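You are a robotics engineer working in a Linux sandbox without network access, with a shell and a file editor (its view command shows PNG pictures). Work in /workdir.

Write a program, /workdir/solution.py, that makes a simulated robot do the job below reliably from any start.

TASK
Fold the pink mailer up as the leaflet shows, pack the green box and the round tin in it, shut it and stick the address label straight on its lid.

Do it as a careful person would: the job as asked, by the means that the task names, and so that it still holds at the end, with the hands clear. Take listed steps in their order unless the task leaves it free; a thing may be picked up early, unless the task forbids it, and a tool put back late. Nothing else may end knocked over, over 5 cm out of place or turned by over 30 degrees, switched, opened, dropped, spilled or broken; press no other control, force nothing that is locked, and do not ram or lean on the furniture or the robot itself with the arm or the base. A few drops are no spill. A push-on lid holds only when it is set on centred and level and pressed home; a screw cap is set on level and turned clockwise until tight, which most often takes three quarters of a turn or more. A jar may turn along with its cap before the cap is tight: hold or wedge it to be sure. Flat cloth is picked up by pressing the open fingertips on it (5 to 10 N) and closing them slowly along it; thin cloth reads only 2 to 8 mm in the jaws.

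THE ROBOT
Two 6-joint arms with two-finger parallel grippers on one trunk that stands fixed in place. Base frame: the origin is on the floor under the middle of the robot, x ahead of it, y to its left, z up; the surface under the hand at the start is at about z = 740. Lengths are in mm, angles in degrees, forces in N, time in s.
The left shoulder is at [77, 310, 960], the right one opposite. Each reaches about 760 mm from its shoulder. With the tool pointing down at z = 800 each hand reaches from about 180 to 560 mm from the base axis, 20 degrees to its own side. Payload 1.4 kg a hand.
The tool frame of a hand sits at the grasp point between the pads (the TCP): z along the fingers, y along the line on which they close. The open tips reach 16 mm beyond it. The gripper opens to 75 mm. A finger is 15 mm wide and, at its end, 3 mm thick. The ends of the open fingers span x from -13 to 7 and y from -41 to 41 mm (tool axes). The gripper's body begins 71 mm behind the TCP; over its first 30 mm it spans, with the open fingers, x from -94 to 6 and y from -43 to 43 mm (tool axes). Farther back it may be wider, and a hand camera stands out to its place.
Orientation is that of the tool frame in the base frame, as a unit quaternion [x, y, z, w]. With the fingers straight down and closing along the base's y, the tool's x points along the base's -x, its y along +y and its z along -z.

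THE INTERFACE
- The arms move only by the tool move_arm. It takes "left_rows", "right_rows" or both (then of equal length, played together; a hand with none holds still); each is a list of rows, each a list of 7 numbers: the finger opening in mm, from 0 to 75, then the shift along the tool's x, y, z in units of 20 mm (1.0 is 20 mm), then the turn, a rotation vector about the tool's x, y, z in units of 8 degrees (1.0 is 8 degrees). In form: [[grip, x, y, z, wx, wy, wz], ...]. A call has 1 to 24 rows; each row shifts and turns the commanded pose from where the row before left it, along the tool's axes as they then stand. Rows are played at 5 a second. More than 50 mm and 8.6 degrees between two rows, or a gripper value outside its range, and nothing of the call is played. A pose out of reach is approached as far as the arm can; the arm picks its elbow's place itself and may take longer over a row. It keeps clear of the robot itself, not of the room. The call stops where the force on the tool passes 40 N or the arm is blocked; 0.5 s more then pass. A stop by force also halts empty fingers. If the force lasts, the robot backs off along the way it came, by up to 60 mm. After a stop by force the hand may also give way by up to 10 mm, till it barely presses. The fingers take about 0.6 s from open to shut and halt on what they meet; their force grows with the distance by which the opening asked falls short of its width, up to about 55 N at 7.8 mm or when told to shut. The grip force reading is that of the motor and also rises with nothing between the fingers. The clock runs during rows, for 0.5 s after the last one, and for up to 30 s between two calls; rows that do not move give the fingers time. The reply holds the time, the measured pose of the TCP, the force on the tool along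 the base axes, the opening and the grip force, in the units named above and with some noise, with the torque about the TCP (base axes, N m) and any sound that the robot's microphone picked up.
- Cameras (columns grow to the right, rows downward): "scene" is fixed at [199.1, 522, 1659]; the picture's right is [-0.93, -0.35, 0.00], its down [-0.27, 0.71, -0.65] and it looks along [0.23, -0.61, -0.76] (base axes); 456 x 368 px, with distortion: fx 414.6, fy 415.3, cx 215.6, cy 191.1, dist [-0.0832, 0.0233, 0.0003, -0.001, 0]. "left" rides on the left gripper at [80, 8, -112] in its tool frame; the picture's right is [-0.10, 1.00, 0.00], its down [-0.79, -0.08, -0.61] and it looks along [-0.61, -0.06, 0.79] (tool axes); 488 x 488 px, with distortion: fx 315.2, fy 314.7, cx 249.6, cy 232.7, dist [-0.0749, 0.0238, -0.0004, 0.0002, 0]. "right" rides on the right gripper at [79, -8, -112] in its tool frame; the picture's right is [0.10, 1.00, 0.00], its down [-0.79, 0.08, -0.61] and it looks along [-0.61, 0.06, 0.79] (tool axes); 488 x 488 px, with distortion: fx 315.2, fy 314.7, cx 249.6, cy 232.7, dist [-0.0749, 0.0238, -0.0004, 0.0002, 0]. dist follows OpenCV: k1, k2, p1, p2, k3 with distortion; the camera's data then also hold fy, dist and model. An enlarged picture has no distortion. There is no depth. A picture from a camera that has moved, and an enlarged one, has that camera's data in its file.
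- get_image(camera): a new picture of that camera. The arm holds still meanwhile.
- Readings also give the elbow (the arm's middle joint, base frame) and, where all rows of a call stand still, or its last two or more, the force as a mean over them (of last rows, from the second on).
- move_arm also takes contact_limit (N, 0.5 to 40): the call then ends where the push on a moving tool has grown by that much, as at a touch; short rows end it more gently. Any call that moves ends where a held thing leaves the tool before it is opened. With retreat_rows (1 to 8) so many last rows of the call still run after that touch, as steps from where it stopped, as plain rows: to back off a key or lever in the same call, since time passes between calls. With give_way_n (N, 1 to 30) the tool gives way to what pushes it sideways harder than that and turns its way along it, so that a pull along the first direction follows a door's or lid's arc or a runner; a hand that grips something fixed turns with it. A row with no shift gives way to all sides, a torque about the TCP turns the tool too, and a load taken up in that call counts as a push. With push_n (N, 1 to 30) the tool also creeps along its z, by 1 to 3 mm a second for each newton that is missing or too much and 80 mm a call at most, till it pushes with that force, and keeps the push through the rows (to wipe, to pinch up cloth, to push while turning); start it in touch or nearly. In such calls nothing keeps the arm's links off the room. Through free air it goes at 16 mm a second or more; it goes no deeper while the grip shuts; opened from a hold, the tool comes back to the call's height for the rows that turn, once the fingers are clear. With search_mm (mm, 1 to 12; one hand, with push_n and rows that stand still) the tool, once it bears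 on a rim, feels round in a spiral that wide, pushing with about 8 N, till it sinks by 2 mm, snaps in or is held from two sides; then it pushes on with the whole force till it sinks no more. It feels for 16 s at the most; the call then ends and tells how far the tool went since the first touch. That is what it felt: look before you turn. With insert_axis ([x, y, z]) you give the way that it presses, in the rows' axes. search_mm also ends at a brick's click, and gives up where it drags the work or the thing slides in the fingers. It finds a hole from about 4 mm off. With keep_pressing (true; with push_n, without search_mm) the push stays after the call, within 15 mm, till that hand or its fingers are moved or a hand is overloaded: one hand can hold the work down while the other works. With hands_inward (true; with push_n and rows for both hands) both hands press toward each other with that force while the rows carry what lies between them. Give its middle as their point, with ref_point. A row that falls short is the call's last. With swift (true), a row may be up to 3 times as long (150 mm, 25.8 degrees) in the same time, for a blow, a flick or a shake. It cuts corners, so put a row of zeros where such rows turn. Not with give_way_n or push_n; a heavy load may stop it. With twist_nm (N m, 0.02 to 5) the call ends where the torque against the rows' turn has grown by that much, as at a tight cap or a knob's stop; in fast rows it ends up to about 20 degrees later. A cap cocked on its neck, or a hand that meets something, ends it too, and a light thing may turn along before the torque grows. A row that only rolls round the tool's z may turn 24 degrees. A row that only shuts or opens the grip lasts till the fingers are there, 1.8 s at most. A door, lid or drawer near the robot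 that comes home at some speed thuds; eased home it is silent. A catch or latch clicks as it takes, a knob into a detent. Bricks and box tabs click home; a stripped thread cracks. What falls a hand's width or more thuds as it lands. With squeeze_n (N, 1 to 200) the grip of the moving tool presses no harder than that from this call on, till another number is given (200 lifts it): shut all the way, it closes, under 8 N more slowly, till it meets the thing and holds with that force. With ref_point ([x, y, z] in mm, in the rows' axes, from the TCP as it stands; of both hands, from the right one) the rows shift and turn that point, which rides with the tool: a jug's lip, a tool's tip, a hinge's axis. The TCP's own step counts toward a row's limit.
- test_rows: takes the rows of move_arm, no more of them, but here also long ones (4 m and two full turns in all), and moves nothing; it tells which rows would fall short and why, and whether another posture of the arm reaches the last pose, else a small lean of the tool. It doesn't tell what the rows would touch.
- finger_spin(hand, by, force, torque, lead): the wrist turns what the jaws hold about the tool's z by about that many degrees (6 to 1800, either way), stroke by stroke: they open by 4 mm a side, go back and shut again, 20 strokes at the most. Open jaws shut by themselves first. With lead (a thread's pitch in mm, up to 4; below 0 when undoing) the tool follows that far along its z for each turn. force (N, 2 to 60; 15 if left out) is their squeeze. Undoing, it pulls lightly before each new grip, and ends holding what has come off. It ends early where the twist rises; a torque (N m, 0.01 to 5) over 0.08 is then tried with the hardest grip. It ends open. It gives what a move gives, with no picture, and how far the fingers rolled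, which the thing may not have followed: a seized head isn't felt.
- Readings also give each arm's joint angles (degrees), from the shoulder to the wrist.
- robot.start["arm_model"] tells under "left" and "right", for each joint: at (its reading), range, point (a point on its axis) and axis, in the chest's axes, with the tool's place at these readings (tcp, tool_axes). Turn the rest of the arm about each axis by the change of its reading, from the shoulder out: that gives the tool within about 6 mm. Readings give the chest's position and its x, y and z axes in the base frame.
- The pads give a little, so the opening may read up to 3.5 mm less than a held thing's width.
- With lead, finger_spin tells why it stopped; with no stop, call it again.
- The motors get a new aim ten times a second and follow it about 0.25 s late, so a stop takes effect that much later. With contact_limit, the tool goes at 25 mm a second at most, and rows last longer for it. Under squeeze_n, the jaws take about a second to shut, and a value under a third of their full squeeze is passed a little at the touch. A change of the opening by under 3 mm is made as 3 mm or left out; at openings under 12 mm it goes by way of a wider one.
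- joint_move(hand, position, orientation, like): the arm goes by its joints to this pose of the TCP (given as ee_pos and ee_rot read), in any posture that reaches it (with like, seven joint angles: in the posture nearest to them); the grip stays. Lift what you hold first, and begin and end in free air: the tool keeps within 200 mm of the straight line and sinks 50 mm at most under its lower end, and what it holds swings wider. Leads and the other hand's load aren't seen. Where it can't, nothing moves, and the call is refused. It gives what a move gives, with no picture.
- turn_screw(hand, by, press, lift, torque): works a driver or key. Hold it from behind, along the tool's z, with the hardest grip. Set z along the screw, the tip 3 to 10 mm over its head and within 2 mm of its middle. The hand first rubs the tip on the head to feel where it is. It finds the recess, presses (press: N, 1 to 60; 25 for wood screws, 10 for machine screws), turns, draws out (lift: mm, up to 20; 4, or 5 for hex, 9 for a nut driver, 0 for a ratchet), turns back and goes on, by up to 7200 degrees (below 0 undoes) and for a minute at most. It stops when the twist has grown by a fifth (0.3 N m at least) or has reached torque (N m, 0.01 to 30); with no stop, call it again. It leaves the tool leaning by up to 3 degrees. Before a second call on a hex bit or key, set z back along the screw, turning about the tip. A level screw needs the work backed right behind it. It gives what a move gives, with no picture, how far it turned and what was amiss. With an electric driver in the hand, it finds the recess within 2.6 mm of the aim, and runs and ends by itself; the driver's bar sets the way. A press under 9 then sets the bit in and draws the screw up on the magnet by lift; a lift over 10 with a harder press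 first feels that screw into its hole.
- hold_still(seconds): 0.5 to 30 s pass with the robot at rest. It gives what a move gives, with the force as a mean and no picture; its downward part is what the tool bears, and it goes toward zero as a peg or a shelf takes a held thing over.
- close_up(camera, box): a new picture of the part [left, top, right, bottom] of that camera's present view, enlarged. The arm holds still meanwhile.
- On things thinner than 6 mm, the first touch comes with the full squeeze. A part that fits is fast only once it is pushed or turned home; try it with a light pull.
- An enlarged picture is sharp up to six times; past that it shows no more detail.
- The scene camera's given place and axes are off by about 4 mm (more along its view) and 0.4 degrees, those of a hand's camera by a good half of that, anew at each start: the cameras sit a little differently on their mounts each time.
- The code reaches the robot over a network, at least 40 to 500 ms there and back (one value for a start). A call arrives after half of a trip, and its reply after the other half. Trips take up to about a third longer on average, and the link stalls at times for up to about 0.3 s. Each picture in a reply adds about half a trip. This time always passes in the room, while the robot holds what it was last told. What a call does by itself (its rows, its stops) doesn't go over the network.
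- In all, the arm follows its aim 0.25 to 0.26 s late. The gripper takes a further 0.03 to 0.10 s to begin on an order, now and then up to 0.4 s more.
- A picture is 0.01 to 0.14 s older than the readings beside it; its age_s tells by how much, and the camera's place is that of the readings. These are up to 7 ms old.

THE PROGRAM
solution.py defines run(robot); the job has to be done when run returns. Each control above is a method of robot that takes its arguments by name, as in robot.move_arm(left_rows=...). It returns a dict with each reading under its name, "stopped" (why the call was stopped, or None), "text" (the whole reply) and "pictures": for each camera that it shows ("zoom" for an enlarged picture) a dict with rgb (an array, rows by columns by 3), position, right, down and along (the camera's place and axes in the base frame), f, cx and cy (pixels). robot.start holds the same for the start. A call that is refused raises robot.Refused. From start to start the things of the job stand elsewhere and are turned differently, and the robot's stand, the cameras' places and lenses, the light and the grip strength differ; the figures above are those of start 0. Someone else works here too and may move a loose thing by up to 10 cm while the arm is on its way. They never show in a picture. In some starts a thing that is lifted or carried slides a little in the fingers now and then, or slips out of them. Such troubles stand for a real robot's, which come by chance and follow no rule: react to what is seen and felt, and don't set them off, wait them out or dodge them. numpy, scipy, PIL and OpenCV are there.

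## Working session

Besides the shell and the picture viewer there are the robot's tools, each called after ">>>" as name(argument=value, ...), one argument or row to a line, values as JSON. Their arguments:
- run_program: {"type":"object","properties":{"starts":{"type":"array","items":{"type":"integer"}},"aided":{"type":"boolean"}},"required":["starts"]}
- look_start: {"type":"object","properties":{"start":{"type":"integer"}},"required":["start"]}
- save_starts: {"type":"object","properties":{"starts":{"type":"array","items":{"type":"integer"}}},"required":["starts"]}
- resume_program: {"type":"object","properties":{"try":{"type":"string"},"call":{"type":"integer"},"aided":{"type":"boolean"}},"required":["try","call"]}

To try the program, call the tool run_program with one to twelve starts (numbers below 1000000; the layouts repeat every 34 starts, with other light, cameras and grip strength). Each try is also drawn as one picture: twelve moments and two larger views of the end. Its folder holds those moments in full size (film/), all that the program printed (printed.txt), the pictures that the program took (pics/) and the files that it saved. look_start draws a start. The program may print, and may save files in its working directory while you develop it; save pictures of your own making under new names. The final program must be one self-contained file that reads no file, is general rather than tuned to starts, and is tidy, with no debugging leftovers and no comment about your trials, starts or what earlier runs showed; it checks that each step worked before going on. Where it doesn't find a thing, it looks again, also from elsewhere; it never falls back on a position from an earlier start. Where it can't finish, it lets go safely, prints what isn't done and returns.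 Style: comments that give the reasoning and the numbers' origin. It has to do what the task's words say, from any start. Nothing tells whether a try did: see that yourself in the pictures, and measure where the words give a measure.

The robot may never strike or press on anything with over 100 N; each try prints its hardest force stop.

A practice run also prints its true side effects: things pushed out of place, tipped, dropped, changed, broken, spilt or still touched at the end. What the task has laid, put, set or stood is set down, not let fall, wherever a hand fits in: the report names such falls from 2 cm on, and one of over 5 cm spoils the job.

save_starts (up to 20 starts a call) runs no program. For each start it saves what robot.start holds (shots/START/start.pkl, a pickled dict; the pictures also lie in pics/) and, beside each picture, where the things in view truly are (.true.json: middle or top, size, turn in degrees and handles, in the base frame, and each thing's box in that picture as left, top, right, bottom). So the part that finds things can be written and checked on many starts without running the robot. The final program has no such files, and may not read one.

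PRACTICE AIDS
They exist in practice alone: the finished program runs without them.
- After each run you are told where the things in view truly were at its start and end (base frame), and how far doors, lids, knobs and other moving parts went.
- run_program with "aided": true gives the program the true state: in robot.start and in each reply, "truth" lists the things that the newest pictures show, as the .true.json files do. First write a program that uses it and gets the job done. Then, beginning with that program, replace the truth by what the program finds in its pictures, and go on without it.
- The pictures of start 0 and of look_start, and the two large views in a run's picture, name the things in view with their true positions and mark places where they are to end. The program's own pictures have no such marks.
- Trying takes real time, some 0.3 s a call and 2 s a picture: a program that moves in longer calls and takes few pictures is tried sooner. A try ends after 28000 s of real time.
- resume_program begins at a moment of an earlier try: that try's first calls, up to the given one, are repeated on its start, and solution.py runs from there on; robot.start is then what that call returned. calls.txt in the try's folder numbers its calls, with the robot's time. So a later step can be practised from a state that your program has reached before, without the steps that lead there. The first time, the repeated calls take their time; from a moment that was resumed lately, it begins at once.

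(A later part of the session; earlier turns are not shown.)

```bash
cd /workdir && cat src/k_job.py | tail -n +331
```

```text
            self.look(side, 110)
        raise Failed("the blank's edge slips out of the jaws")

    def lift_lid(self, side, angle):
        """One hand gets a finger under the lid, raises it to this angle, and takes hold of it."""
        holder, start = OTHER[side], min(max(self.fold(side, "back"), 12), angle - 12)
        beside = under_lid(start, 0, 142, 14)
        self.reach(side, [beside.off(0, 10, 50), beside])
        if self.fold(side, "back") < 10:
            self.pinch_up(holder)
        self.holds[side] = "lid"
        self.move(side, [beside, under_lid(start, 0, 100, 12), under_lid(start, 0, 60, 8)], 80)
        if self.holds[holder]:
            self.go(holder, [self.hands.goal[holder].but(grip=66)] * 2)
        self.hold_base(holder, on_base("back", 18))
        self.peek()
        self.move(side, [under_lid(back) for back in np.r_[np.arange(start, angle - 9, 4), angle - 8]], 60)
        self.peek()
        holding = on_lid(angle - 6, 0, angle, bend=150)
        self.move(side, [holding.off(-10, 0, 0, grip=20)] + [holding] * 3, 60)
        if not 0.8 < self.hands.width(side) < 5:
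            raise Failed("the lid is not in the jaws")

    def raise_back(self):
        side = self.lay_out()
        holder = OTHER[side]
        self.let_go(holder)
        self.look(holder, 110)
        # The lower the lid is taken, the farther it stays from the holder's wrist.
        angle = next((angle for angle in (70, 78) if self.cost_here([(side, on_lid(angle - 6, 0, angle)), (side, at_ease(angle))]) < 35), 85)
        self.lift_lid(side, angle)
        self.move(side, [at_ease(angle)], 60)
        self.expect(side, {"back": angle - 20, "lid": 20})
        self.stand_by(holder)
        # Where this hand has no room to bend the wall over, the other one takes the lid from it.
        taking = beside_lid(angle - 20, angle) + [at_ease(angle).but(grip=30)] + [at_ease(angle)] * 3
        handing = [(side, at_ease(angle))] + [(holder, at) for at in taking[:2]]
        bender, place = self.choose({side: overbend_needs(side, angle), holder: handing + overbend_needs(holder, angle)}, favourite=side)
        if not self.holds[side]:
            return
        if self.shift(side, at_ease(angle).off(0, 0, 3), place):
            self.look(holder)
        if bender != side:
            self.holds[bender] = "lid"
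            self.reach(bender, taking, 80)
            if not 0.8 < self.hands.width(bender) < 5:
                raise Failed("the lid is not in the jaws")
            self.stand_by(side)
            side, holder = bender, side
        self.peek()
        self.hold_base(holder, on_base("lid", 14))
        self.move(side, [overbent(back) for back in np.r_[np.arange(angle, 135, 10), 140]], 80)
        self.hands.wait(12)
        self.peek()
        resting = on_lid(76, 0, max(angle, 78))
        self.move(side, [on_lid(back, 0, press=2, bend=4 * (back - 70)) for back in (125, 110, 95)] + [resting], 80)
        self.move(side, [resting.but(grip=50)] * 2 + [resting.off(0, 80, 25, grip=50)])
        self.holds[side] = None
        self.let_go(holder)
        self.expect(side, {"back": 72, "lid": 0})
        self.look(side, 110)

    def raise_front(self):
        back, lid, front = (self.mailer.folds[name] for name in ("back", "lid", "front"))
        side, place = self.choose({side: front_needs(side) for side in SIDES},
                                  {side: [(OTHER[side], at) for at in beside_lid(back, back + lid)] for side in SIDES})
        holder, start = OTHER[side], max(front, 30)
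        self.stand_by(side)
        self.hold_lid(holder)
        # Hanging by its lid, the mailer sags till the back crease is at 72 degrees or less. Held 3 degrees
        # nose up and lifted, it lets a finger in under the front wall.
        hang = min(back - 4, 72) - 3
        level_hold = on_lid(hang + 2, 0, hang + lid)
        lifted = level_hold.off(0, 0, max(41 - 57.5 * sind(front), 3))
        self.move(holder, [on_lid(82, 0).off(0, 0, 15)], 80)
        self.mailer = self.mailer.placed(*place)
        self.move(holder, [lifted] * 2, 80)
        self.peek()
        under = before_front(start, 0, 1).off(np.interp(start, [30, 55], [4, 0]), 0, 3)
        clear = under.off(-np.interp(start, [30, 55], [32, 7]), 0, 2)
        self.reach(side, [clear.off(out=50), clear, under], 80)
        self.holds[side] = "edge"
        self.move(holder, [level_hold, level_hold.but(grip=50)], 60)
        self.peek()
        self.mailer = self.mailer.placed(*self.mailer.at(7, 0, 0)[:2], self.mailer.yaw)  # it slides a little down the finger
        self.hold_base(holder, on_base("front", 22))
        self.peek()

        def against(angle):
            return before_front(angle, np.interp(angle, [30, 50, 90, 135], [2.5, 4, 5, 6]))

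        self.move(side, [against(angle) for angle in np.arange(start, 134, 5)] + [against(136)], 60)
        self.peek()
        # At 135 degrees the wall jams, with its ears on the side flaps. 14 N give some 7 degrees more;
        # much more than that would bend the ears back.
        self.move(side, [pressing_front(14 if front < 70 else 20)] * 2)
        self.hands.wait(10)
        self.peek()
        leaving = [before_front(angle, 0) for angle in (95, 80, 70)]
        self.move(side, [against(angle) for angle in (136, 125, 110)] + leaving + [leaving[-1].off(0, 0, 50)], 60)
        self.holds[side] = None
        self.expect(side, {"front": 85})
        self.let_go(holder)
        self.look(side, 150)

    def sweep(self, side, flap, most, force, seconds):
        """Sweeps an ear or a wing inward with the shut fingers."""
        start = self.fold(side, flap)
        way = way_behind(flap, self.mailer, start)
        self.reach(side, way[:2])
        self.holds[side] = "edge"
        self.move(side, way[2:], 70)
        angles = [start + 2] + [angle for angle in np.linspace(15, most, 9) if angle > start + 6]
        self.move(side, [behind_flap(flap, self.mailer, angle, np.interp(angle - start, [0, 30, 135], [0.5, 0.8 * force, force])) for angle in angles], 60)
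        self.hands.wait(seconds)
        leaving = [behind_flap(flap, self.mailer, angle) for angle in (120, 100, 80, 65)]
        self.move(side, leaving + [leaving[-1].off(0, 45, 25), leaving[-1].off(0, 60, 35 if flap == "wing" else 75)], 80)
        self.holds[side] = None
        self.expect(side, {flap: 85})

    def fold_ears(self, side):
        self.carry(OTHER[side], ear_needs(side, self.mailer))
        self.look(side)
        for ear, most in EARS.items():
            # An ear that stands out by over 10 degrees would jam the side wall.
            for more in (0, 8):
                if self.fold(side, ear) < 80:
                    self.sweep(side, ear, most + more, 2, 6)
                    self.look(side)

    def clear_wing(self, side):
        """Once the back wall is held upright, the rising side flap would catch on the wing's edge.
        Pushing the wing back leaves it and the lid a centimetre farther off."""
        self.reach(side, [before_wing(-28).off(out=80), before_wing(-28), before_wing(0), before_wing(50, 2.5)], 80)
        self.hands.wait(3)
        self.move(side, [before_wing(-5), before_wing(-10).off(out=80)], 80)
        self.expect(side, {"lid": -5, "wing": -10})

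    def bend_side(self, side):
        """Lifts the side flap and bends the two creases of the wall's top."""
        holder = OTHER[side]
        self.carry(holder, side_needs(side, not self.locked))
        if self.locked:
            self.clear_wing(side)
        self.look(side, 160)
        if self.fold(side, "outer") < 25:
            # With the mailer lifted, a finger fits under the flap.
            held_down = self.hands.goal[holder]
            self.reach(side, [UNDER_FLAP.off(0, 38, 74), UNDER_FLAP.off(0, 38, 4)])
            self.go(holder, [held_down.off(0, 0, 33)])
            self.holds[side] = "edge"
            self.move(side, [UNDER_FLAP], 60)
            self.go(holder, [held_down.off(), held_down], 50)
            self.move(side, [under_side(outer, 121, 24, 46, 44, 1.5) for outer in (20, 32, 44)] + [under_side(45, WALL, -4, 45, 40, 1.5)], 80)
            outer = 45
        else:
            outer = min(self.fold(side, "outer"), 70)
            self.reach(side, [on_side(outer, 0, 44).off(out=85), on_side(outer, 0, 36)], 80)
            self.holds[side] = "edge"
        self.move(side, [on_side(outer, 0, 14, -1)])
        if not 0.8 < self.grasp(side, 30) < 5:
            raise Failed("the side flap is not in the jaws")
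        self.move(side, [on_side(38, 30, 0, 3), on_side(28, 70, 0, 4), on_side(50, 40, 0, -1), on_side(70, 20, 0, -2, 21), on_side(90, 0, 0, -3, 21)], 70)
        self.move(side, [on_side(70, 15, 0), on_side(50, 28, 0), on_side(50, 28, 30), on_side(50, 28, 30).off(out=75)], squeeze_n=200)
        self.holds[side] = None
        self.expect(side, {"outer": 46, "top": 30})
        self.look(side, 160)

    def astray(self, side):
        return norm(self.hands.pose(side)[0] - self.hands.goal[side].tip) > 13

    def roll_side(self, side):
        holder, first = OTHER[side], not self.locked
        self.carry(holder, side_needs(side, first))
        if first:
            self.let_go(holder)
            self.look(holder)
            self.hold_lid(holder)
            self.move(holder, [on_lid(80, 0, press=7)], 50)
            self.expect(side, {"back": 78, "lid": 2})
        elif self.fold(side, "lid") + self.fold(side, "wing") > -4:
            self.clear_wing(side)
        self.look(side, 160)
        self.reach(side, ROLL_UP, 80)
        self.holds[side], self.hands.heard = "wall", ""
        # A hand that stays well off its way has caught on something, and going on would only crumple the wall.
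        latched, leaving = False, [at.off() for at in ROLL_UP[-2::-1]]
        if not self.astray(side):
            # The back ear goes into the wall only with the back wall upright; the first wall then keeps it so.
            if first:
                self.move(holder, [on_lid(92, 0, press=7)], 50)
            self.move(side, ROLL_IN[:4], 50)
            leaving = [ROLL_IN[1], ROLL_IN[0].off(0, 0, 50)]
        if not self.astray(side):
            self.move(side, ROLL_IN[4:] + [on_roll(16, 0)] * 2, squeeze_n=50)
            latched, leaving = self.seat_tabs(side), [on_roll(21, 26), on_roll(90, 26).off(-6, 0, 0)]
        self.move(side, leaving, squeeze_n=200)
        self.holds[side] = None
        if latched:
            self.expect(side, ROLLED, locked=True)
        else:
            self.expect(side, {"outer": 50, "top": 50, "inner": 35, "wing": self.fold(side, "wing")})
        self.let_go(holder)
        self.look(side, 160)

    def seat_tabs(self, side):
        """A light grip slides down both walls, which are 9.4 mm thick together, and takes the inner
        one's tabs home. Tells whether they clicked."""
        for grip in (8.0, 7.2, 8.8):
            self.move(side, [on_roll(18, 22), on_roll(28, 22)], squeeze_n=200)
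            self.move(side, [on_roll(28, opening) for opening in (17, 13, grip, grip)])
            for at in (on_roll(21, grip, 13), on_roll(21, grip, 22), on_roll(16, 14, 5)):
                if "click" not in self.hands.heard:
                    self.move(side, [at] * 2, 30)
            if "click" in self.hands.heard:
                return True
        return False

    # ------------------------------------------------------------------------ packing and shutting

    def bring(self, needs):
        """Carries the made-up mailer to where the work can be done, unless it stands there."""
        if norm(self.best_place(needs)[0] - self.mailer.place) > 1:
            self.carry("right", needs)
        self.stand_by("right")

    def inside(self, name):
        """Looks whether a thing lies in the mailer: a third of its top must show over the base.
        The tin's bright lid mirrors the pink walls, so it is told by brightness."""
        view = self.look("left", 100)
        pixels = view.project(grid(np.arange(-46, 47, 2), np.arange(-70, 59, 2), [20]) @ self.mailer.R.T + self.mailer.origin)
        green = pick(colour_masks(view, self.table["left"])["green box"], pixels) > 0
        light = pick(view.rgb[..., 1], pixels)
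        shown = green if name == "green box" else light > 1.4 * np.median(light[~green])
        return 4 * shown.sum() > np.prod(THINGS[name][0][:2]) / 3

    def gone(self, block):
        """A last look before the fingers go down: does bare table show where the thing was?"""
        view = self.hands.view("left")
        top = block.centre + (grid([-0.3, 0, 0.3], [-0.25, 0, 0.25], [0.5]) * block.size) @ rz(block.yaw).T
        return pick(colour_masks(view, self.table["left"])["bare"], view.project(top)).mean() > 0.3

    def pick_up(self, name):
        """Gives the pitch with which the hand holds the thing."""
        block = self.find(name)
        for _ in range(2):
            if self.best_grip(name)[2] > 45:
                block = self.slide(name, self.outline(self.mailer.place))
        grip, pitch, _ = self.best_grip(name)
        self.travel("left", grip.off(0, 0, 70))
        if self.gone(block):
            raise Failed(f"the {name} has been moved")
        self.go("left", [grip.off(0, 0, 26), grip], 80)
        self.holds["left"] = name
        if not 36 < self.grasp("left", 15) < 47:
            raise Failed(f"the {name} is not in the jaws")
        self.go("left", [grip.off(0, 0, 70, grip=0)])
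        self.load["left"] = balls((np.outer([-0.5, 0, 0.5], rz(block.yaw)[:, 0]) * (block.size[0] - block.size[1]) + 5 * UP) @ grip.R + TIP * UP, 24)
        del self.bench.blocks[name]
        return pitch

    def put_in(self, name, pitch):
        self.travel("left", self.at("left", in_box(name, 100, 0, pitch)))
        if self.hands.width("left") < 36:
            raise Failed(f"the {name} slipped out")
        self.move("left", [in_box(name, 30, 0, pitch), in_box(name, 7, 0, pitch)], 80)
        self.load["left"] = np.zeros((0, 4))
        self.move("left", [in_box(name, 7, 56, pitch)] * 3 + [in_box(name, 32, 56, pitch)], squeeze_n=200)
        if name == "green box":
            stick = At((-28, 0, 10), held(90), 0)
            self.move("left", [in_box(name, 32, 0, pitch), stick.off(0, 0, 22), stick])
            self.move("left", [At((3, 0, 10), held(90, 0, 8), 0, (1.5, 0, 0))], 60)
            self.move("left", [stick.off(18, 0, 2), stick.off(18, 0, 90)])
        else:
            self.move("left", [in_box(name, 100, 56, pitch)])
        self.holds["left"] = None

    def pack(self, name):
        self.bring(pack_needs())
        if not self.inside(name):
            self.put_in(name, self.pick_up(name))
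            if not self.inside(name):
                raise Failed(f"the {name} does not show in the mailer")
        self.packed.add(name)

    def fold_wing(self, side):
        holder = OTHER[side]
        if self.holds[holder] != "tuck":
            if max(self.fold(each, "wing") for each in SIDES) < 60:
                self.bring(shut_needs())
            self.stand_by(side)
            self.look(holder)
            self.hold_tuck(holder)
        self.look(side)
        self.sweep(side, "wing", 152, 3, 4)
        self.look(side)

    def bend_tuck(self):
        self.stand_by("left")
        self.hold_tuck("right")
        self.move("right", [on_tuck(tuck, 0, 6, min(tuck / 16, 1)) for tuck in (8, 16, 30, 45, 60, 74)], 60)
        self.hands.wait(4)
        self.move("right", [on_tuck(60, 0, 3, 0.5), on_tuck(45, 0), on_tuck(45, 30), on_tuck(45, 30).off(out=40)], 80)
        self.holds["right"] = None
        self.expect("right", {"tuck": 43})
        self.look("right", 110)

    def shut(self):
        self.stand_by("left")
        lid, tuck = self.fold("right", "lid") + self.fold("right", "back") - 90, self.fold("right", "tuck")
        self.reach("right", [over_ridge(lid, tuck, 5, 60).off(0, 0, 30), over_ridge(lid, tuck, 2, 60).off(0, 0, 4)], 80)
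        self.holds["right"] = "ridge"
        for way in SHUTTING:
            self.move("right", way, 40)
        self.hands.wait(3)
        self.move("right", [SHUTTING[-1][-1].off(0, 0, z) for z in (0, 25, 70)], 60)
        self.holds["right"] = None
        self.expect("right", {"lid": 90, "tuck": 90, "left wing": 90, "right wing": 90})
        self.look("right", 110)

    def lay_label(self):
        self.stand_by("left")
        label = self.find("label")

        def at_feeder(depth, z, grip, lean):
            return at_label(depth, z, grip, lean).into("right", label.centre, label.yaw)

        # The flatter the hand lies the less it bends the label, but the nearer its wrist comes to the stand.
        lean = min((60, 52, 45, 40), key=lambda lean: self.strain("right", at_feeder(-22, 2, 30, lean), ("label", "feeder")) - lean / 2)
        self.travel("right", at_feeder(-24, 25, 30, lean))
        self.go("right", [at_feeder(-22, 2, 30, lean), at_feeder(12, 2, 30, lean)], 60)
        self.go("right", [at_feeder(12, 3, grip, lean) for grip in (15, 0, 0)], squeeze_n=200)
        self.go("right", [at_feeder(8, 25, 0, lean), at_feeder(-5, 70, 0, lean)], 50)
        self.reach("right", [over_lid(12, 85, 0), over_lid(25, 50, 0)], 50)
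        self.peek("held")
        self.move("right", [over_lid(24, 38, 0)], 50)
        self.move("right", [over_lid(17, 22, 0), over_lid(13, 8, 0), over_lid(12, 3, 0)], 40)
        # The glue holds on to the lower finger, so the other hand keeps the label down while that one leaves.
        other = self.hands.spheres("right")

        def cost(at):
            at, arm = self.at("left", at), self.hands.arm["left"]
            return self.strain("left", at) + shortfall(sphere_gap(arm_at(arm.real(arm.solve(at.tip, at.R)), at.grip), other), 35) ** 2 / 4

        press = min((on_top(14, 0, press=8).but(R=held(*pose)) for pose in grid([90, 110], [6, 25, 35], [0, -10])), key=cost)
        self.reach("left", [press.off(0, 50, 80), press.off(0, 0, 25)])
        self.move("left", [press.off(), press], 40)
        self.move("right", [over_lid(15, 8, 12)] * 3, 40)
        self.move("right", [over_lid(4, 9, 12), over_lid(-8, 10, 12), over_lid(-24, 16, 12)], 30)
        self.move("left", [press.off(), press.off(0, 0, 30), press.off(0, 90, 90)])
        self.move("right", [over_lid(-30, 45, 12, 55)])
        self.stand_by("right")
        self.look("left", 100)

    def label_on_lid(self):
        """Where the last look shows the label on the lid, as (u, v, skew); None if it does not."""
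        spots = grid(np.arange(-50, 51, 2), np.arange(-74, 75, 2), [LID_TOP])
        pixels = self.view.project(spots @ self.mailer.R.T + self.mailer.origin)
        white = (pick(~self.view.pink & ~self.view.dark, pixels) > 0).astype(np.uint8).reshape(51, -1)
        white = cv2.morphologyEx(white, cv2.MORPH_OPEN, np.ones((5, 5))).ravel() > 0
        if 4 * white.sum() > 2400:  # half of the label
            middle, _, skew = cv2.minAreaRect(spots[white, :2].astype(np.float32))
            return vec(*middle, wrap(skew, 90))

    def press_label(self):
        """Dabs the label down all over with both fingertips; rubbing would drag the light box along."""
        self.stand_by("right")
        u, v, _ = self.label_on_lid()
        self.travel("left", self.at("left", on_top(u, v, 40, grip=40)))
        dabs = grid([0, 20, -20], [0, 8, 16, -8, -16])
        self.move("left", [on_top(u + du, v + dv, z, press, 40) for dv, du in dabs for z, press in ((7, 0), (0, 0), (0, 4), (0, 4), (0, 0), (7, 0))], 80)
        self.move("left", [on_top(u, v, 70)])
        self.look("left", 100)
        self.pressed = self.label_on_lid() is not None

    # ------------------------------------------------------------------------ all of it

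    def look_round(self):
        sights = self.learn_arms()[0]
        views = [view for view, _ in sights]
        self.table = {side: table_colour([view for view in views if view.side == side]) for side in SIDES}
        for side in SIDES:
            for x, y, az, pitch in ((560, 250, 165, 22), (430, 330, 180, 5)):
                self.face(side, vec(x, SIGN[side] * y, TABLE), az, pitch, distance=400)
                views.append(self.hands.view(side))
        masks = [colour_masks(view, self.table[view.side]) for view in views]
        things = {}
        for name in THINGS:
            found = [block for block in (spot(view, mask, name) for view, mask in zip(views, masks)) if block]
            if found:
                things[name] = min(found, key=lambda block: block.misfit + block.range / 300)
        self.bench = survey(views, masks, self.mailer, things)

    def insist(self, what, done, attempt, *args):
        """Tries a step until the pictures show it done."""
        for _ in range(self.TRIES):
            if done():
                return
            try:
                attempt(*args)
            except Failed as why:
                print(f"{what}: {why}")
                self.recover()
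        if not done():
            raise Failed(what)

    def recover(self):
        for side in SIDES:
            with suppress(Failed):
                self.let_go(side)
            self.holds[side], self.load[side] = None, np.zeros((0, 4))
        self.worked = set(PANELS)
        self.stand_by("right")
        self.look("left")

    def steps(self):
        fold = self.fold
        yield "raising the back wall", lambda: fold("left", "back") > 55, self.raise_back
        yield "raising the front wall", lambda: fold("left", "front") > 78, self.raise_front
        for side in SIDES:
            yield f"folding the {side} ears in", lambda: min(fold(side, "back ear"), fold(side, "front ear")) >= 70, self.fold_ears, side
        for side in SIDES[::-1]:
            yield f"bending the {side} flap", lambda: fold(side, "outer") > 24 and fold(side, "top") + fold(side, "inner") > 12, self.bend_side, side
            yield f"rolling the {side} wall", lambda: f"{side} inner" in self.locked, self.roll_side, side
        for name in LOOSE:
            yield f"packing the {name}", lambda: name in self.packed, self.pack, name
        for side in SIDES[::-1]:
            yield f"folding the {side} wing in", lambda: fold(side, "wing") > 82, self.fold_wing, side
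        yield "bending the tuck flap", lambda: fold("right", "tuck") > 35, self.bend_tuck
        yield "shutting the lid", lambda: fold("right", "back") + fold("right", "lid") > 174, self.shut
        yield "laying the label on", lambda: self.label_on_lid() is not None, self.lay_label
        yield "pressing the label down", lambda: self.pressed, self.press_label
```

```bash
cd /workdir && cat src/h_ways.py src/i_worker.py
```

```text
# ---------------------------------------------------------------------------- the hands' ways
# All are given for the left hand in the mailer's axes; the right hand does the mirror image.
# A crease keeps only a little over half of the angle it was bent to, so each is bent well past
# where it is to stay, and held there some seconds.

def along(angle):
    """The direction this far up from the u axis."""
    return vec(cosd(angle), 0, sind(angle))


def aside(angle):
    """The direction this far up from the v axis."""
    return vec(0, cosd(angle), sind(angle))


def touch(point, R, grip, finger, push=(0, 0, 0)):
    """One fingertip at the point: finger 1 is the rear or outer one, -1 the other."""
    arm = finger * grip / 2 * R[:, 1]
    return At(point - arm, R, grip, push, cross(arm, push))


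BACK_CREASE, FRONT_CREASE, LID_CREASE = vec(54, 0, 1.4), vec(-54, 0, 1.4), vec(54, 0, 59.4)
WALL, LID = 58.0, 104.0  # height of the walls, length of the lid


def on_base(wall, press=0.0):
    """Holds the base down, clear of the other hand that raises this wall. While the lid swings over
    the base, the hand stands on the side flap instead."""
    u, v, az, pitch, grip = {"back": (2, 50, 90, 15, 50), "front": (22, 58, 90, 42, 38), "lid": (-15, 174, 180, 10, 36)}[wall]
    return At((u, v, 6 - press / 8), held(az, pitch), grip, (0, 0, -press))


def pinch(press, tilt=0.0):
    """Lifts the lid of the flat blank by a good 10 degrees, which is as far as friction can be trusted.
    One fingertip presses the base, the other squeezes against the back ear's cut edge, and the hand
    leans over the first. The ear bends up too, so the hand is skewed by 11 degrees to bite with the
    finger's outer corner, which the rising edge cannot slip under.
    Gives the hand's place with open jaws, and the leaning way."""
    edge, across, hold = vec(107.5, 99, CARD / 2), rz(11)[:, 0], -press * UP  # the hand flexes 2 mm beyond it
    inner, upright = edge + UP * CARD / 2 - 70 * across, ry(1.5 + tilt) @ held(101, 3)
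    way = []
    for angle, grip in zip(np.linspace(3, 19, 6), (62, 59, 59, 56, 56, 56)):
        span = BACK_CREASE + ry(-angle) @ (edge - BACK_CREASE) - inner
        Q = ry(-1 - atand(span[2], span[0]))
        jaws = Q @ across * (span @ Q @ across) / 2
        way.append(At(inner + jaws - 2 * UP, Q @ upright, grip, hold, cross(-jaws, hold) + cross(span, 2 * along(90 + angle))))
    return At(inner + 37.5 * across - 5 * UP, upright, 75, hold, cross(-20 * across, hold)), way


def under_lid(back, force=1.0, v=62.0, under=1.4):
    """The lower finger under the lid from the side, with `force` times what it takes to hold the back
    wall at this angle. It reaches past the wing, whose crease is too weak to bear the load. As the lid
    rises the hand rolls, until its jaws stand astride the lid. The lid's own crease gives some 10 degrees."""
    lid = back + force * np.interp(back, [12, 45], [0, 10])
    slant, dip = (np.interp(lid, [12, 40, 65, 85], values) for values in ([-20, 10, 35, 45], [38, 28, 12, 0]))
    point = BACK_CREASE + WALL * along(back) + 64 * along(lid) + under * along(lid - 90) + [0, v, 0]
    return touch(point, ry(-lid) @ rz(-slant) @ held(180, 0, dip - 90), np.interp(lid, [35, 85], [60, 45]), 1,
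                 force * np.interp(back, [12, 80], [1, 2.2]) * along(lid + 90))


def on_lid(back, grip, lid=None, press=0.0, bend=0.0):
    """Astride the lid's middle, the back wall and the lid at these angles to the table. The hand presses
    down the wall and bends its foot (N mm); it does both at the lid's crease, which so stays straight."""
    lid, crease = back if lid is None else lid, BACK_CREASE + WALL * along(back) + [0, 20, 0]
    tip, push = crease + 62 * along(lid) + [0, 42, 0], bend / WALL * along(back + 90) - press * along(back)
    return At(tip, held(90, 45, lid - 90), grip, push, cross(crease - tip, push))


def before_front(angle, force, gap=0.0):
    """The front finger's pad under the front wall's edge, and from 90 degrees on its tip on the wall."""
    depth, lean, pitch, grip = (np.interp(angle, [30, 55, 90, 135], values) for values in
                                ([29, 18, 15, 15], [-40, -14, 2, 10], [20, 35, 35, 35], [75, 50, 36, 36]))
    face, way, finger = along(90 - angle), along(-lean), along(90 - lean)
    point = FRONT_CREASE + [0, 35, 0] + 57.5 * along(180 - angle) - 1.4 * face - gap * way
    point -= depth * (finger if angle < 90 + lean else along(180 - angle))
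    way = way + np.clip((face @ finger) / (face @ way), -0.8, 0.8) * finger  # friction carries the rest
    return touch(point, held(90, pitch, -lean), grip, -1, force * way / (way @ face))


def on_front(grip, press=0.0, angle=88):
    """Astride the upright front wall, near its top."""
    return At(FRONT_CREASE + [0, 45, 0] + 36 * along(180 - angle), held(90, 42, 90 - angle), grip, (0, 0, -press))


def behind_flap(flap, mailer, angle, force=0.0, gap=0.0, reach=38):
    """The shut fingers behind an ear or the wing, `reach` from its crease, to sweep it inward."""
    if flap == "wing":
        root, face, R = LID_CREASE + [0, 77, 55], along(180), held(90, 60)
    else:
        lean, back = np.interp(angle, [0, 70], [5, 0]), flap == "back ear"
        wall = mailer.folds["back"] if back else 180 - mailer.folds["front"]
        root = (BACK_CREASE + 10 * along(wall) if back else FRONT_CREASE + 14 * along(wall)) + [0, 85, 0]
        face, R = along(wall + (90 if back else -90)), held(90, 46 if back else 32, lean)
    out, way = face * sind(angle) + aside(0) * cosd(angle), face * cosd(angle) - aside(0) * sind(angle)
    tip = root + reach * out - (gap + np.interp(angle, [0, 45], [3.9, 6.4])) * way
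    return At((*tip[:2], max(tip[2], 12)), R, 0, force * way * [1, 1, 0])  # the finger's corner is 5 mm lower


def way_behind(flap, mailer, angle):
    """The way in along the flap's back; an ear's leads down past the side flap."""
    beyond = behind_flap(flap, mailer, angle - 8, gap=11, reach=73)
    return [beyond.off(0, 0, z) for z in ((15, 5) if flap == "wing" else (65, 22))] + [behind_flap(flap, mailer, angle - 8, gap=11)]


def before_wing(back, force=0.0):
    """The shut fingers come from above before the upright lid's wing, and push it this far back."""
    return At((50 + back, 116, 108), held(90, 25), 0, (force, 0, 0))


SIDE_CREASE = vec(0, 88.3, 1.4)


def outer_finger(v, z, lean, grip, push=(0, 0), u=-26, pitch=17, finger=1):
    """For the side wall the hand comes from the front and leans outward; push is inward and upward."""
    return touch(vec(u, v, z), held(180, pitch, -lean), grip, finger, (0, -push[0], push[1]))


def under_side(outer, reach, depth, lean, grip, force=0.0, **where):
    """The outer finger's pad under the side flap, `reach` from its crease, the tip `depth` further in."""
    point = SIDE_CREASE + reach * aside(outer) + 1.4 * aside(outer - 90) - depth * aside(max(outer, 90 - lean))
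    return outer_finger(*point[1:], lean, grip, force * vec(sind(outer), cosd(outer)), **where)


def on_side(outer, top, grip, force=0.0, pitch=19):
    """Astride the side flap at the strip that becomes the wall's top."""
    tip = SIDE_CREASE + WALL * aside(outer) + 4.5 * aside(outer + top) - [28, 0, 0]
    return At(tip, held(180, pitch, outer + top - 90), grip, force * aside(outer - 90))


# The outer finger stands the outer wall up while the inner one bends the flap over into the box;
# then the jaws close on both walls, and the inner wall's tabs go home in the base's slots.
ROLL_UP = [outer_finger(178, 120, 35, 10, finger=-1), outer_finger(180, 92, 42, 20, finger=-1),
           outer_finger(160, 66, 46, 40, finger=-1), outer_finger(153, 28, 46, 50),
           under_side(44, WALL, 15, 46, 50, 1), under_side(60, WALL, 12, 46, 50, 2),
           under_side(75, WALL, 11, 44, 50, 2.5, pitch=20), under_side(90, WALL, 10, 38, 48, 3, u=-20, pitch=22)]
ROLL_IN = [outer_finger(90, z, lean, grip, push, u=-20, pitch=22) for z, lean, grip, push in (
    (45, 20, 44, (2, -2)), (36, 8, 44, (1, -2)), (26, 0, 37, (0, -1.5)), (14, 0, 32, (0, 0)), (14, 0, 20, (0, 0)), (15, 0, 10, (0, 0)))]


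def on_roll(z, grip, press=0.0):
    return At((-17, 85, z), held(180, 21), grip, (0, 0, -press))


def on_tuck(tuck, grip, press=0.0, share=0.0, pitch=15):
    """Astride the tuck flap of the upright lid. With share 1 the hand bends the tuck's crease with
    250 N mm, and leans on the lid so that the lid's own crease stays as it is."""
    lid = 90 + 6 * share
    ridge = LID_CREASE + [0, 26, 0] + LID * along(lid)
    tip, push = ridge + 35 * along(lid + tuck), -press * along(lid) - share * along(lid + 90)
    return At(tip, held(90, pitch, lid + tuck - 90), grip, push, cross(ridge - tip, push) - [0, 250 * share, 0])


def over_ridge(lid, tuck, lean, grip, on_tuck=0.0, on_lid=0.0, squeezed=0.0, reach=36):
    """The jaws over the ridge between lid and tuck, the front fingertip on the tuck. It gives both
    creases these torques (N mm), until the jaws' squeeze takes the tuck's over (squeezed = 1)."""
    bearing = 90 + lid + tuck
    point = LID_CREASE + [0, 26, 0] + LID * along(90 + lid) + reach * along(bearing) + 1.4 * along(bearing - 90)
    across = on_tuck / reach
    lengthwise = (on_lid - across * (reach + LID * cosd(tuck))) / (LID * sind(max(tuck, 20)))
    at = touch(point, held(90, 15, lean), grip, -1, (1 - squeezed) * (across * along(bearing + 90) + lengthwise * along(bearing)))
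    return at.but(push=at.push - UP * squeezed * on_lid / max(54 - at.tip[0], 40))


def atop_lid(lid, lean, grip, force):
    """The rear fingertip on the lid, 72 mm from its crease."""
    point = LID_CREASE + [0, 26, 0] + 72 * along(90 + lid) + 1.4 * along(lid)
    return touch(point, held(90, 15, lean), grip, 1, force * along(180 + lid))


# The tuck must point back at the lid by 115 degrees or so to pass inside the front wall.
SHUTTING = [[over_ridge(6, 50, 0, 60, 60, 110), over_ridge(12, 62, 0, 60, 150, 200), over_ridge(18, 76, 0, 60, 230, 230),
             over_ridge(25, 95, -2, 52, 250, 250)],
            [over_ridge(28, 112, -2, 42, 220, 250, 0.5, 32)] + [over_ridge(34, 118, 2, 34, 220, 230, 1, 32)] * 2,
            [over_ridge(lid, tuck, lean, 34, 250, 200, 1, 32) for lid, tuck, lean in ((48, 118, 16), (60, 118, 28), (71, 116, 36))],
            [atop_lid(72, 25, 48, 3.5), atop_lid(74, 5, 60, 4), atop_lid(80, -4, 60, 4)], [atop_lid(90, -6, 60, 7)]]


def at_label(depth, z, grip, lean=60):
    """In the label's axes: the fingertips this far in from its near edge, the hand laid back."""
    return At((depth - 40, 0, z), held(90, 0, lean), grip)


# ---------------------------------------------------------------------------- getting about

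def mirrored(side, az, pitch=0.0, lean=0.0):
    """held() for the left hand, or its mirror image for the right."""
    return held(SIGN[side] * az, pitch, SIGN[side] * lean)


def shortfall(value, wanted):
    return np.maximum(wanted - value, 0)


class Worker:
    """The hands, with what is known of the mailer and the bench, and safe ways to move them."""

    def __init__(self, robot):
        self.hands, self.mailer = Hands(robot), None
        self.bench = Bench(np.full(len(Bench.CELLS), 90.0))
        self.load = {side: np.zeros((0, 4)) for side in SIDES}  # spheres of what a hand holds, in its axes

    def gaps(self, side, q, grip):
        """An arm's gaps to the table, the stand, the other arm, the bench's things and the mailer."""
        chain = self.hands.arm[side].real(q)
        spheres = np.concatenate([arm_at(chain, grip), carried(self.load[side], *chain[:2])], 1)
        return np.stack([(spheres[..., 2] - spheres[..., 3]).min(1) - TABLE,
                         body_gap(self.hands.arm[side].chain(q)),
                         sphere_gap(spheres, self.hands.spheres(OTHER[side])) - 10,
                         self.bench.gap(spheres),
                         self.mailer.gap(spheres) if self.mailer else np.full(len(q), 99)], 1)

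    def play(self, tracks, **options):
        """Plays tracks to their end. Card that springs out of the jaws stops a call like a thing that is
        lost; then both hands take their ways up again, and the pictures tell later what came of it.
        A hand that is stopped as blocked while it presses on purpose goes on more gently."""
        hands = self.hands
        for _ in range(4):
            ways = {side: tracks[side].way if side in tracks else [hands.goal[side]] for side in SIDES}
            left, why = hands.play(tracks, **options)
            if not why:
                for side in tracks:
                    if not hands.goal[side].push.any() and not hands.short and self.gaps(side, hands.joints(side)[None], [hands.width(side)]).min() > 3:
                        hands.retrim(side)
                return
            if "blocked" in why and any(norm(track.way[-1].push) > 12 for track in tracks.values()):
                ways |= {side: [at.but(push=0.75 * at.push, twist=0.75 * at.twist) for at in ways[side]] for side in tracks}
            elif "left the tool" not in why:
                break
            done = max(len(track.way) for track in tracks.values()) - left
            tracks = {side: hands.track(side, way[min(done, len(way) - 1):], 200) for side, way in ways.items()}
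        raise Failed(why)

    def go(self, side, way, speed=120, **options):
        self.play({side: self.hands.track(side, way, speed)}, **options)

    def haul(self, side, at, speed, within):
        """Goes to a point against friction. What the soft arm falls short by is added to its aim."""
        lead = np.zeros(3)
        for _ in range(4):
            self.go(side, [at.but(tip=at.tip + lead)], speed)
            miss = (at.tip - self.hands.pose(side)[0]) * [1, 1, 0]
            if norm(miss) < within:
                break
            lead += miss * min(1, 15 / norm(miss))

    def travel(self, side, goal):
        """Takes a hand through free air, by its joints: directly, or by a detour if that is clearer."""
        hands, arm, start = self.hands, self.hands.arm[side], self.hands.goal[side]
        best = None
        for x, y, z in ((0, 0, 0), (0, 0, 50), (0, 60, 40), (0, 0, 120), (0, 130, 70), (50, 60, 100), (-60, 60, 110),
                        (0, 70, 190), (0, 200, 140), (60, 0, 200), (-100, 0, 80), (-120, 60, 150), (-150, 160, 120)):
            detour = [start.off(x, SIGN[side] * y, z), goal.off(x, SIGN[side] * y, z)]
            for vias in ([detour[:1], detour[1:], detour] if z else [[]]):
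                way = [start] + vias + [goal]
                corners = arm.solve(stack(way, "tip"), stack(way, "R"))
                if vias and arm.margin(corners[1:-1]).min() < 2:
                    continue
                # A row takes at most 45 mm, or 11 degrees of a joint.
                steps = np.maximum(norm(np.diff(stack(way, "tip"), axis=0)) / 45, np.abs(np.diff(corners, axis=0)).max(1) / 11)
                marks = np.r_[0, np.cumsum(np.ceil(steps + 1e-3))]
                rows = np.arange(marks[-1] + 1)
                q = np.stack([np.interp(rows, marks, joint) for joint in corners.T], 1)
                grip = np.interp(rows, [0, marks[-1]], [start.grip, goal.grip])
                # 25 mm all round, but near its ends no more than they have.
                gaps = self.gaps(side, q, grip)
                wanted = np.minimum(np.minimum(gaps[0] + 5 * rows[:, None], gaps[-1] + 5 * rows[::-1, None]) - 3, 25)
                lack = shortfall(gaps, wanted).max()
                if best is None or len(rows) + 1.5 * lack < best[0]:
                    best = len(rows) + 1.5 * lack, lack, q[1:], grip[1:], shortfall(gaps, np.minimum(wanted, 0)).max()
            if best[1] < 4:
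                break
        _, _, q, grip, clash = best
        if clash > 5 or arm.margin(q[-1]) < -8:
            raise Failed(f"the {side} hand has no free way to {np.round(goal.tip)}")
        p, R = arm.real(q)[:2]
        self.play({side: Track(arm, [At(*pose) for pose in zip(p + TIP * R[..., 2], R, grip)][:-1] + [goal.off()], q)})
        if side in hands.adrift:
            hands.anchor(side)

    def face(self, side, target, az, pitch, lean=0, distance=340):
        """Takes a hand to a free pose, as near to this one as may be, from which its camera sees the
        target. The gripper fills the picture's lower part, so the aim is 24 degrees off the tool's axis."""
        k = grid([0, -20, 20], [1, 0.6, 0.2], [1, 0.85, 1.2], [0, -60, 60], [0, 60, 120])
        R = mirrored(side, az + k[:, 0], pitch * k[:, 1], lean * k[:, 1])
        tips = target + np.c_[k[:, 3], SIGN[side] * k[:, 4], 0 * k[:, 4]]
        tips -= apply(R, vec(80, 0, -112 - TIP) + np.outer(distance * k[:, 2], [-0.41, 0, 0.91]))
        q = self.hands.arm[side].solve(tips, R)
        cost = np.abs(k - k[0]) @ [0.15, 10, 15, 0.06, 0.06] + 3 * shortfall(self.hands.arm[side].margin(q), 8)
        near = cost.argsort()[:60]
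        lack = shortfall(self.gaps(side, q[near], np.full(len(near), 75.0)), 25).sum(1)
        best = near[(cost[near] + 2 * lack).argmin()]
        with suppress(Failed):  # the view from where the hand gets to may still serve
            self.travel(side, At(tips[best], R[best], 75))

    def park(self, side):
        self.travel(side, At((270, 390 * SIGN[side], TABLE + 220), mirrored(side, 180, 8), 75))

    def find_blank(self):
        """Looks for the flat blank all over the bench with both hands' cameras, if need be from
        several places. Gives the sights that show it."""
        places = grid(np.arange(170, 500, 22), np.arange(-220, 240, 22), np.arange(-56, 57, 8))
        for x, y, az in ((300, 210, 105), (240, 230, 135), (370, 230, 95), (300, 330, 95)):
            for side in sorted(SIDES, key=lambda side: SIGN[side] * self.hands.goal[side].tip[1]):
                self.travel(side, At((x, SIGN[side] * y, TABLE + 230), mirrored(side, az, 10), 75))
            views = [self.hands.view(side) for side in SIDES]
            for view in views:
                self.mailer = search([view], Mailer((0, 0, TABLE), np.eye(3)), places)
                if self.sight(view)[1].support > 0.7:
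                    return [self.sight(view) for view in views]
        raise Failed("the flat mailer is nowhere to be seen")

    def sight(self, view):
        """A hand's view with the flat blank fitted to it, free in all six ways."""
        guess = search([view], self.mailer, around(self.mailer.place, 40, 8, 6, 3))
        return view, fit([view], guess, free=(25, 25, 25, 5, 5, 5), gates=(20, 16, 12, 9, 6, 4, 3, 2, 1.5))

    def settle(self, sights):
        """Calibrates the arms with these sights, and fits the blank to each of them anew."""
        place, misfits = calibrate(self.hands.arm, [s for s in sights if s[1].support > 0.6], self.mailer.place)
        self.mailer = self.mailer.placed(*place)
        for k, (view, _) in enumerate(sights):
            view.eye, view.R = self.hands.arm[view.side].camera(view.joints, view.mount)
            sights[k] = view, fit([view], self.mailer, free=(25, 25, 25, 5, 5, 5))
        for side in SIDES:
            self.hands.goal[side] = At(*self.hands.pose(side), self.hands.goal[side].grip)
        return misfits

    def learn_arms(self):
        """The hands lie degrees off from where the motors read them. The flat blank is a pattern of known
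        size, so views of it from postures like those of the work tell the joints' errors."""
        hands, sights = self.hands, self.find_blank()
        self.settle(sights)
        self.bench = Bench(90 + 2 * ((Bench.CELLS - self.mailer.at(270, 0, 0)) @ self.mailer.R[:, 0]).clip(0))

        def watch(sides):
            for side in sides:
                self.face(side, self.mailer.at(30, 60 * SIGN[side], 0), 115, 18, distance=380)

        for side in SIDES:
            self.park(OTHER[side])
            for pose in ((90, 32, -28), (100, 3, -35), (60, 12, 5), (90, 32, 35), (100, 0, 45), (135, 10, 15),
                         (180, 8, 30), (185, 22, 0), (180, 12, -42)):
                self.face(side, self.mailer.at(45, 0, 0), *pose)
                sights.append(self.sight(hands.view(side)))
            self.settle(sights)
        self.park("right")
        watch(SIDES)
        sights += [self.sight(hands.view(side)) for side in SIDES]
        self.settle(sights)
        return sights, self.settle(sights)
```

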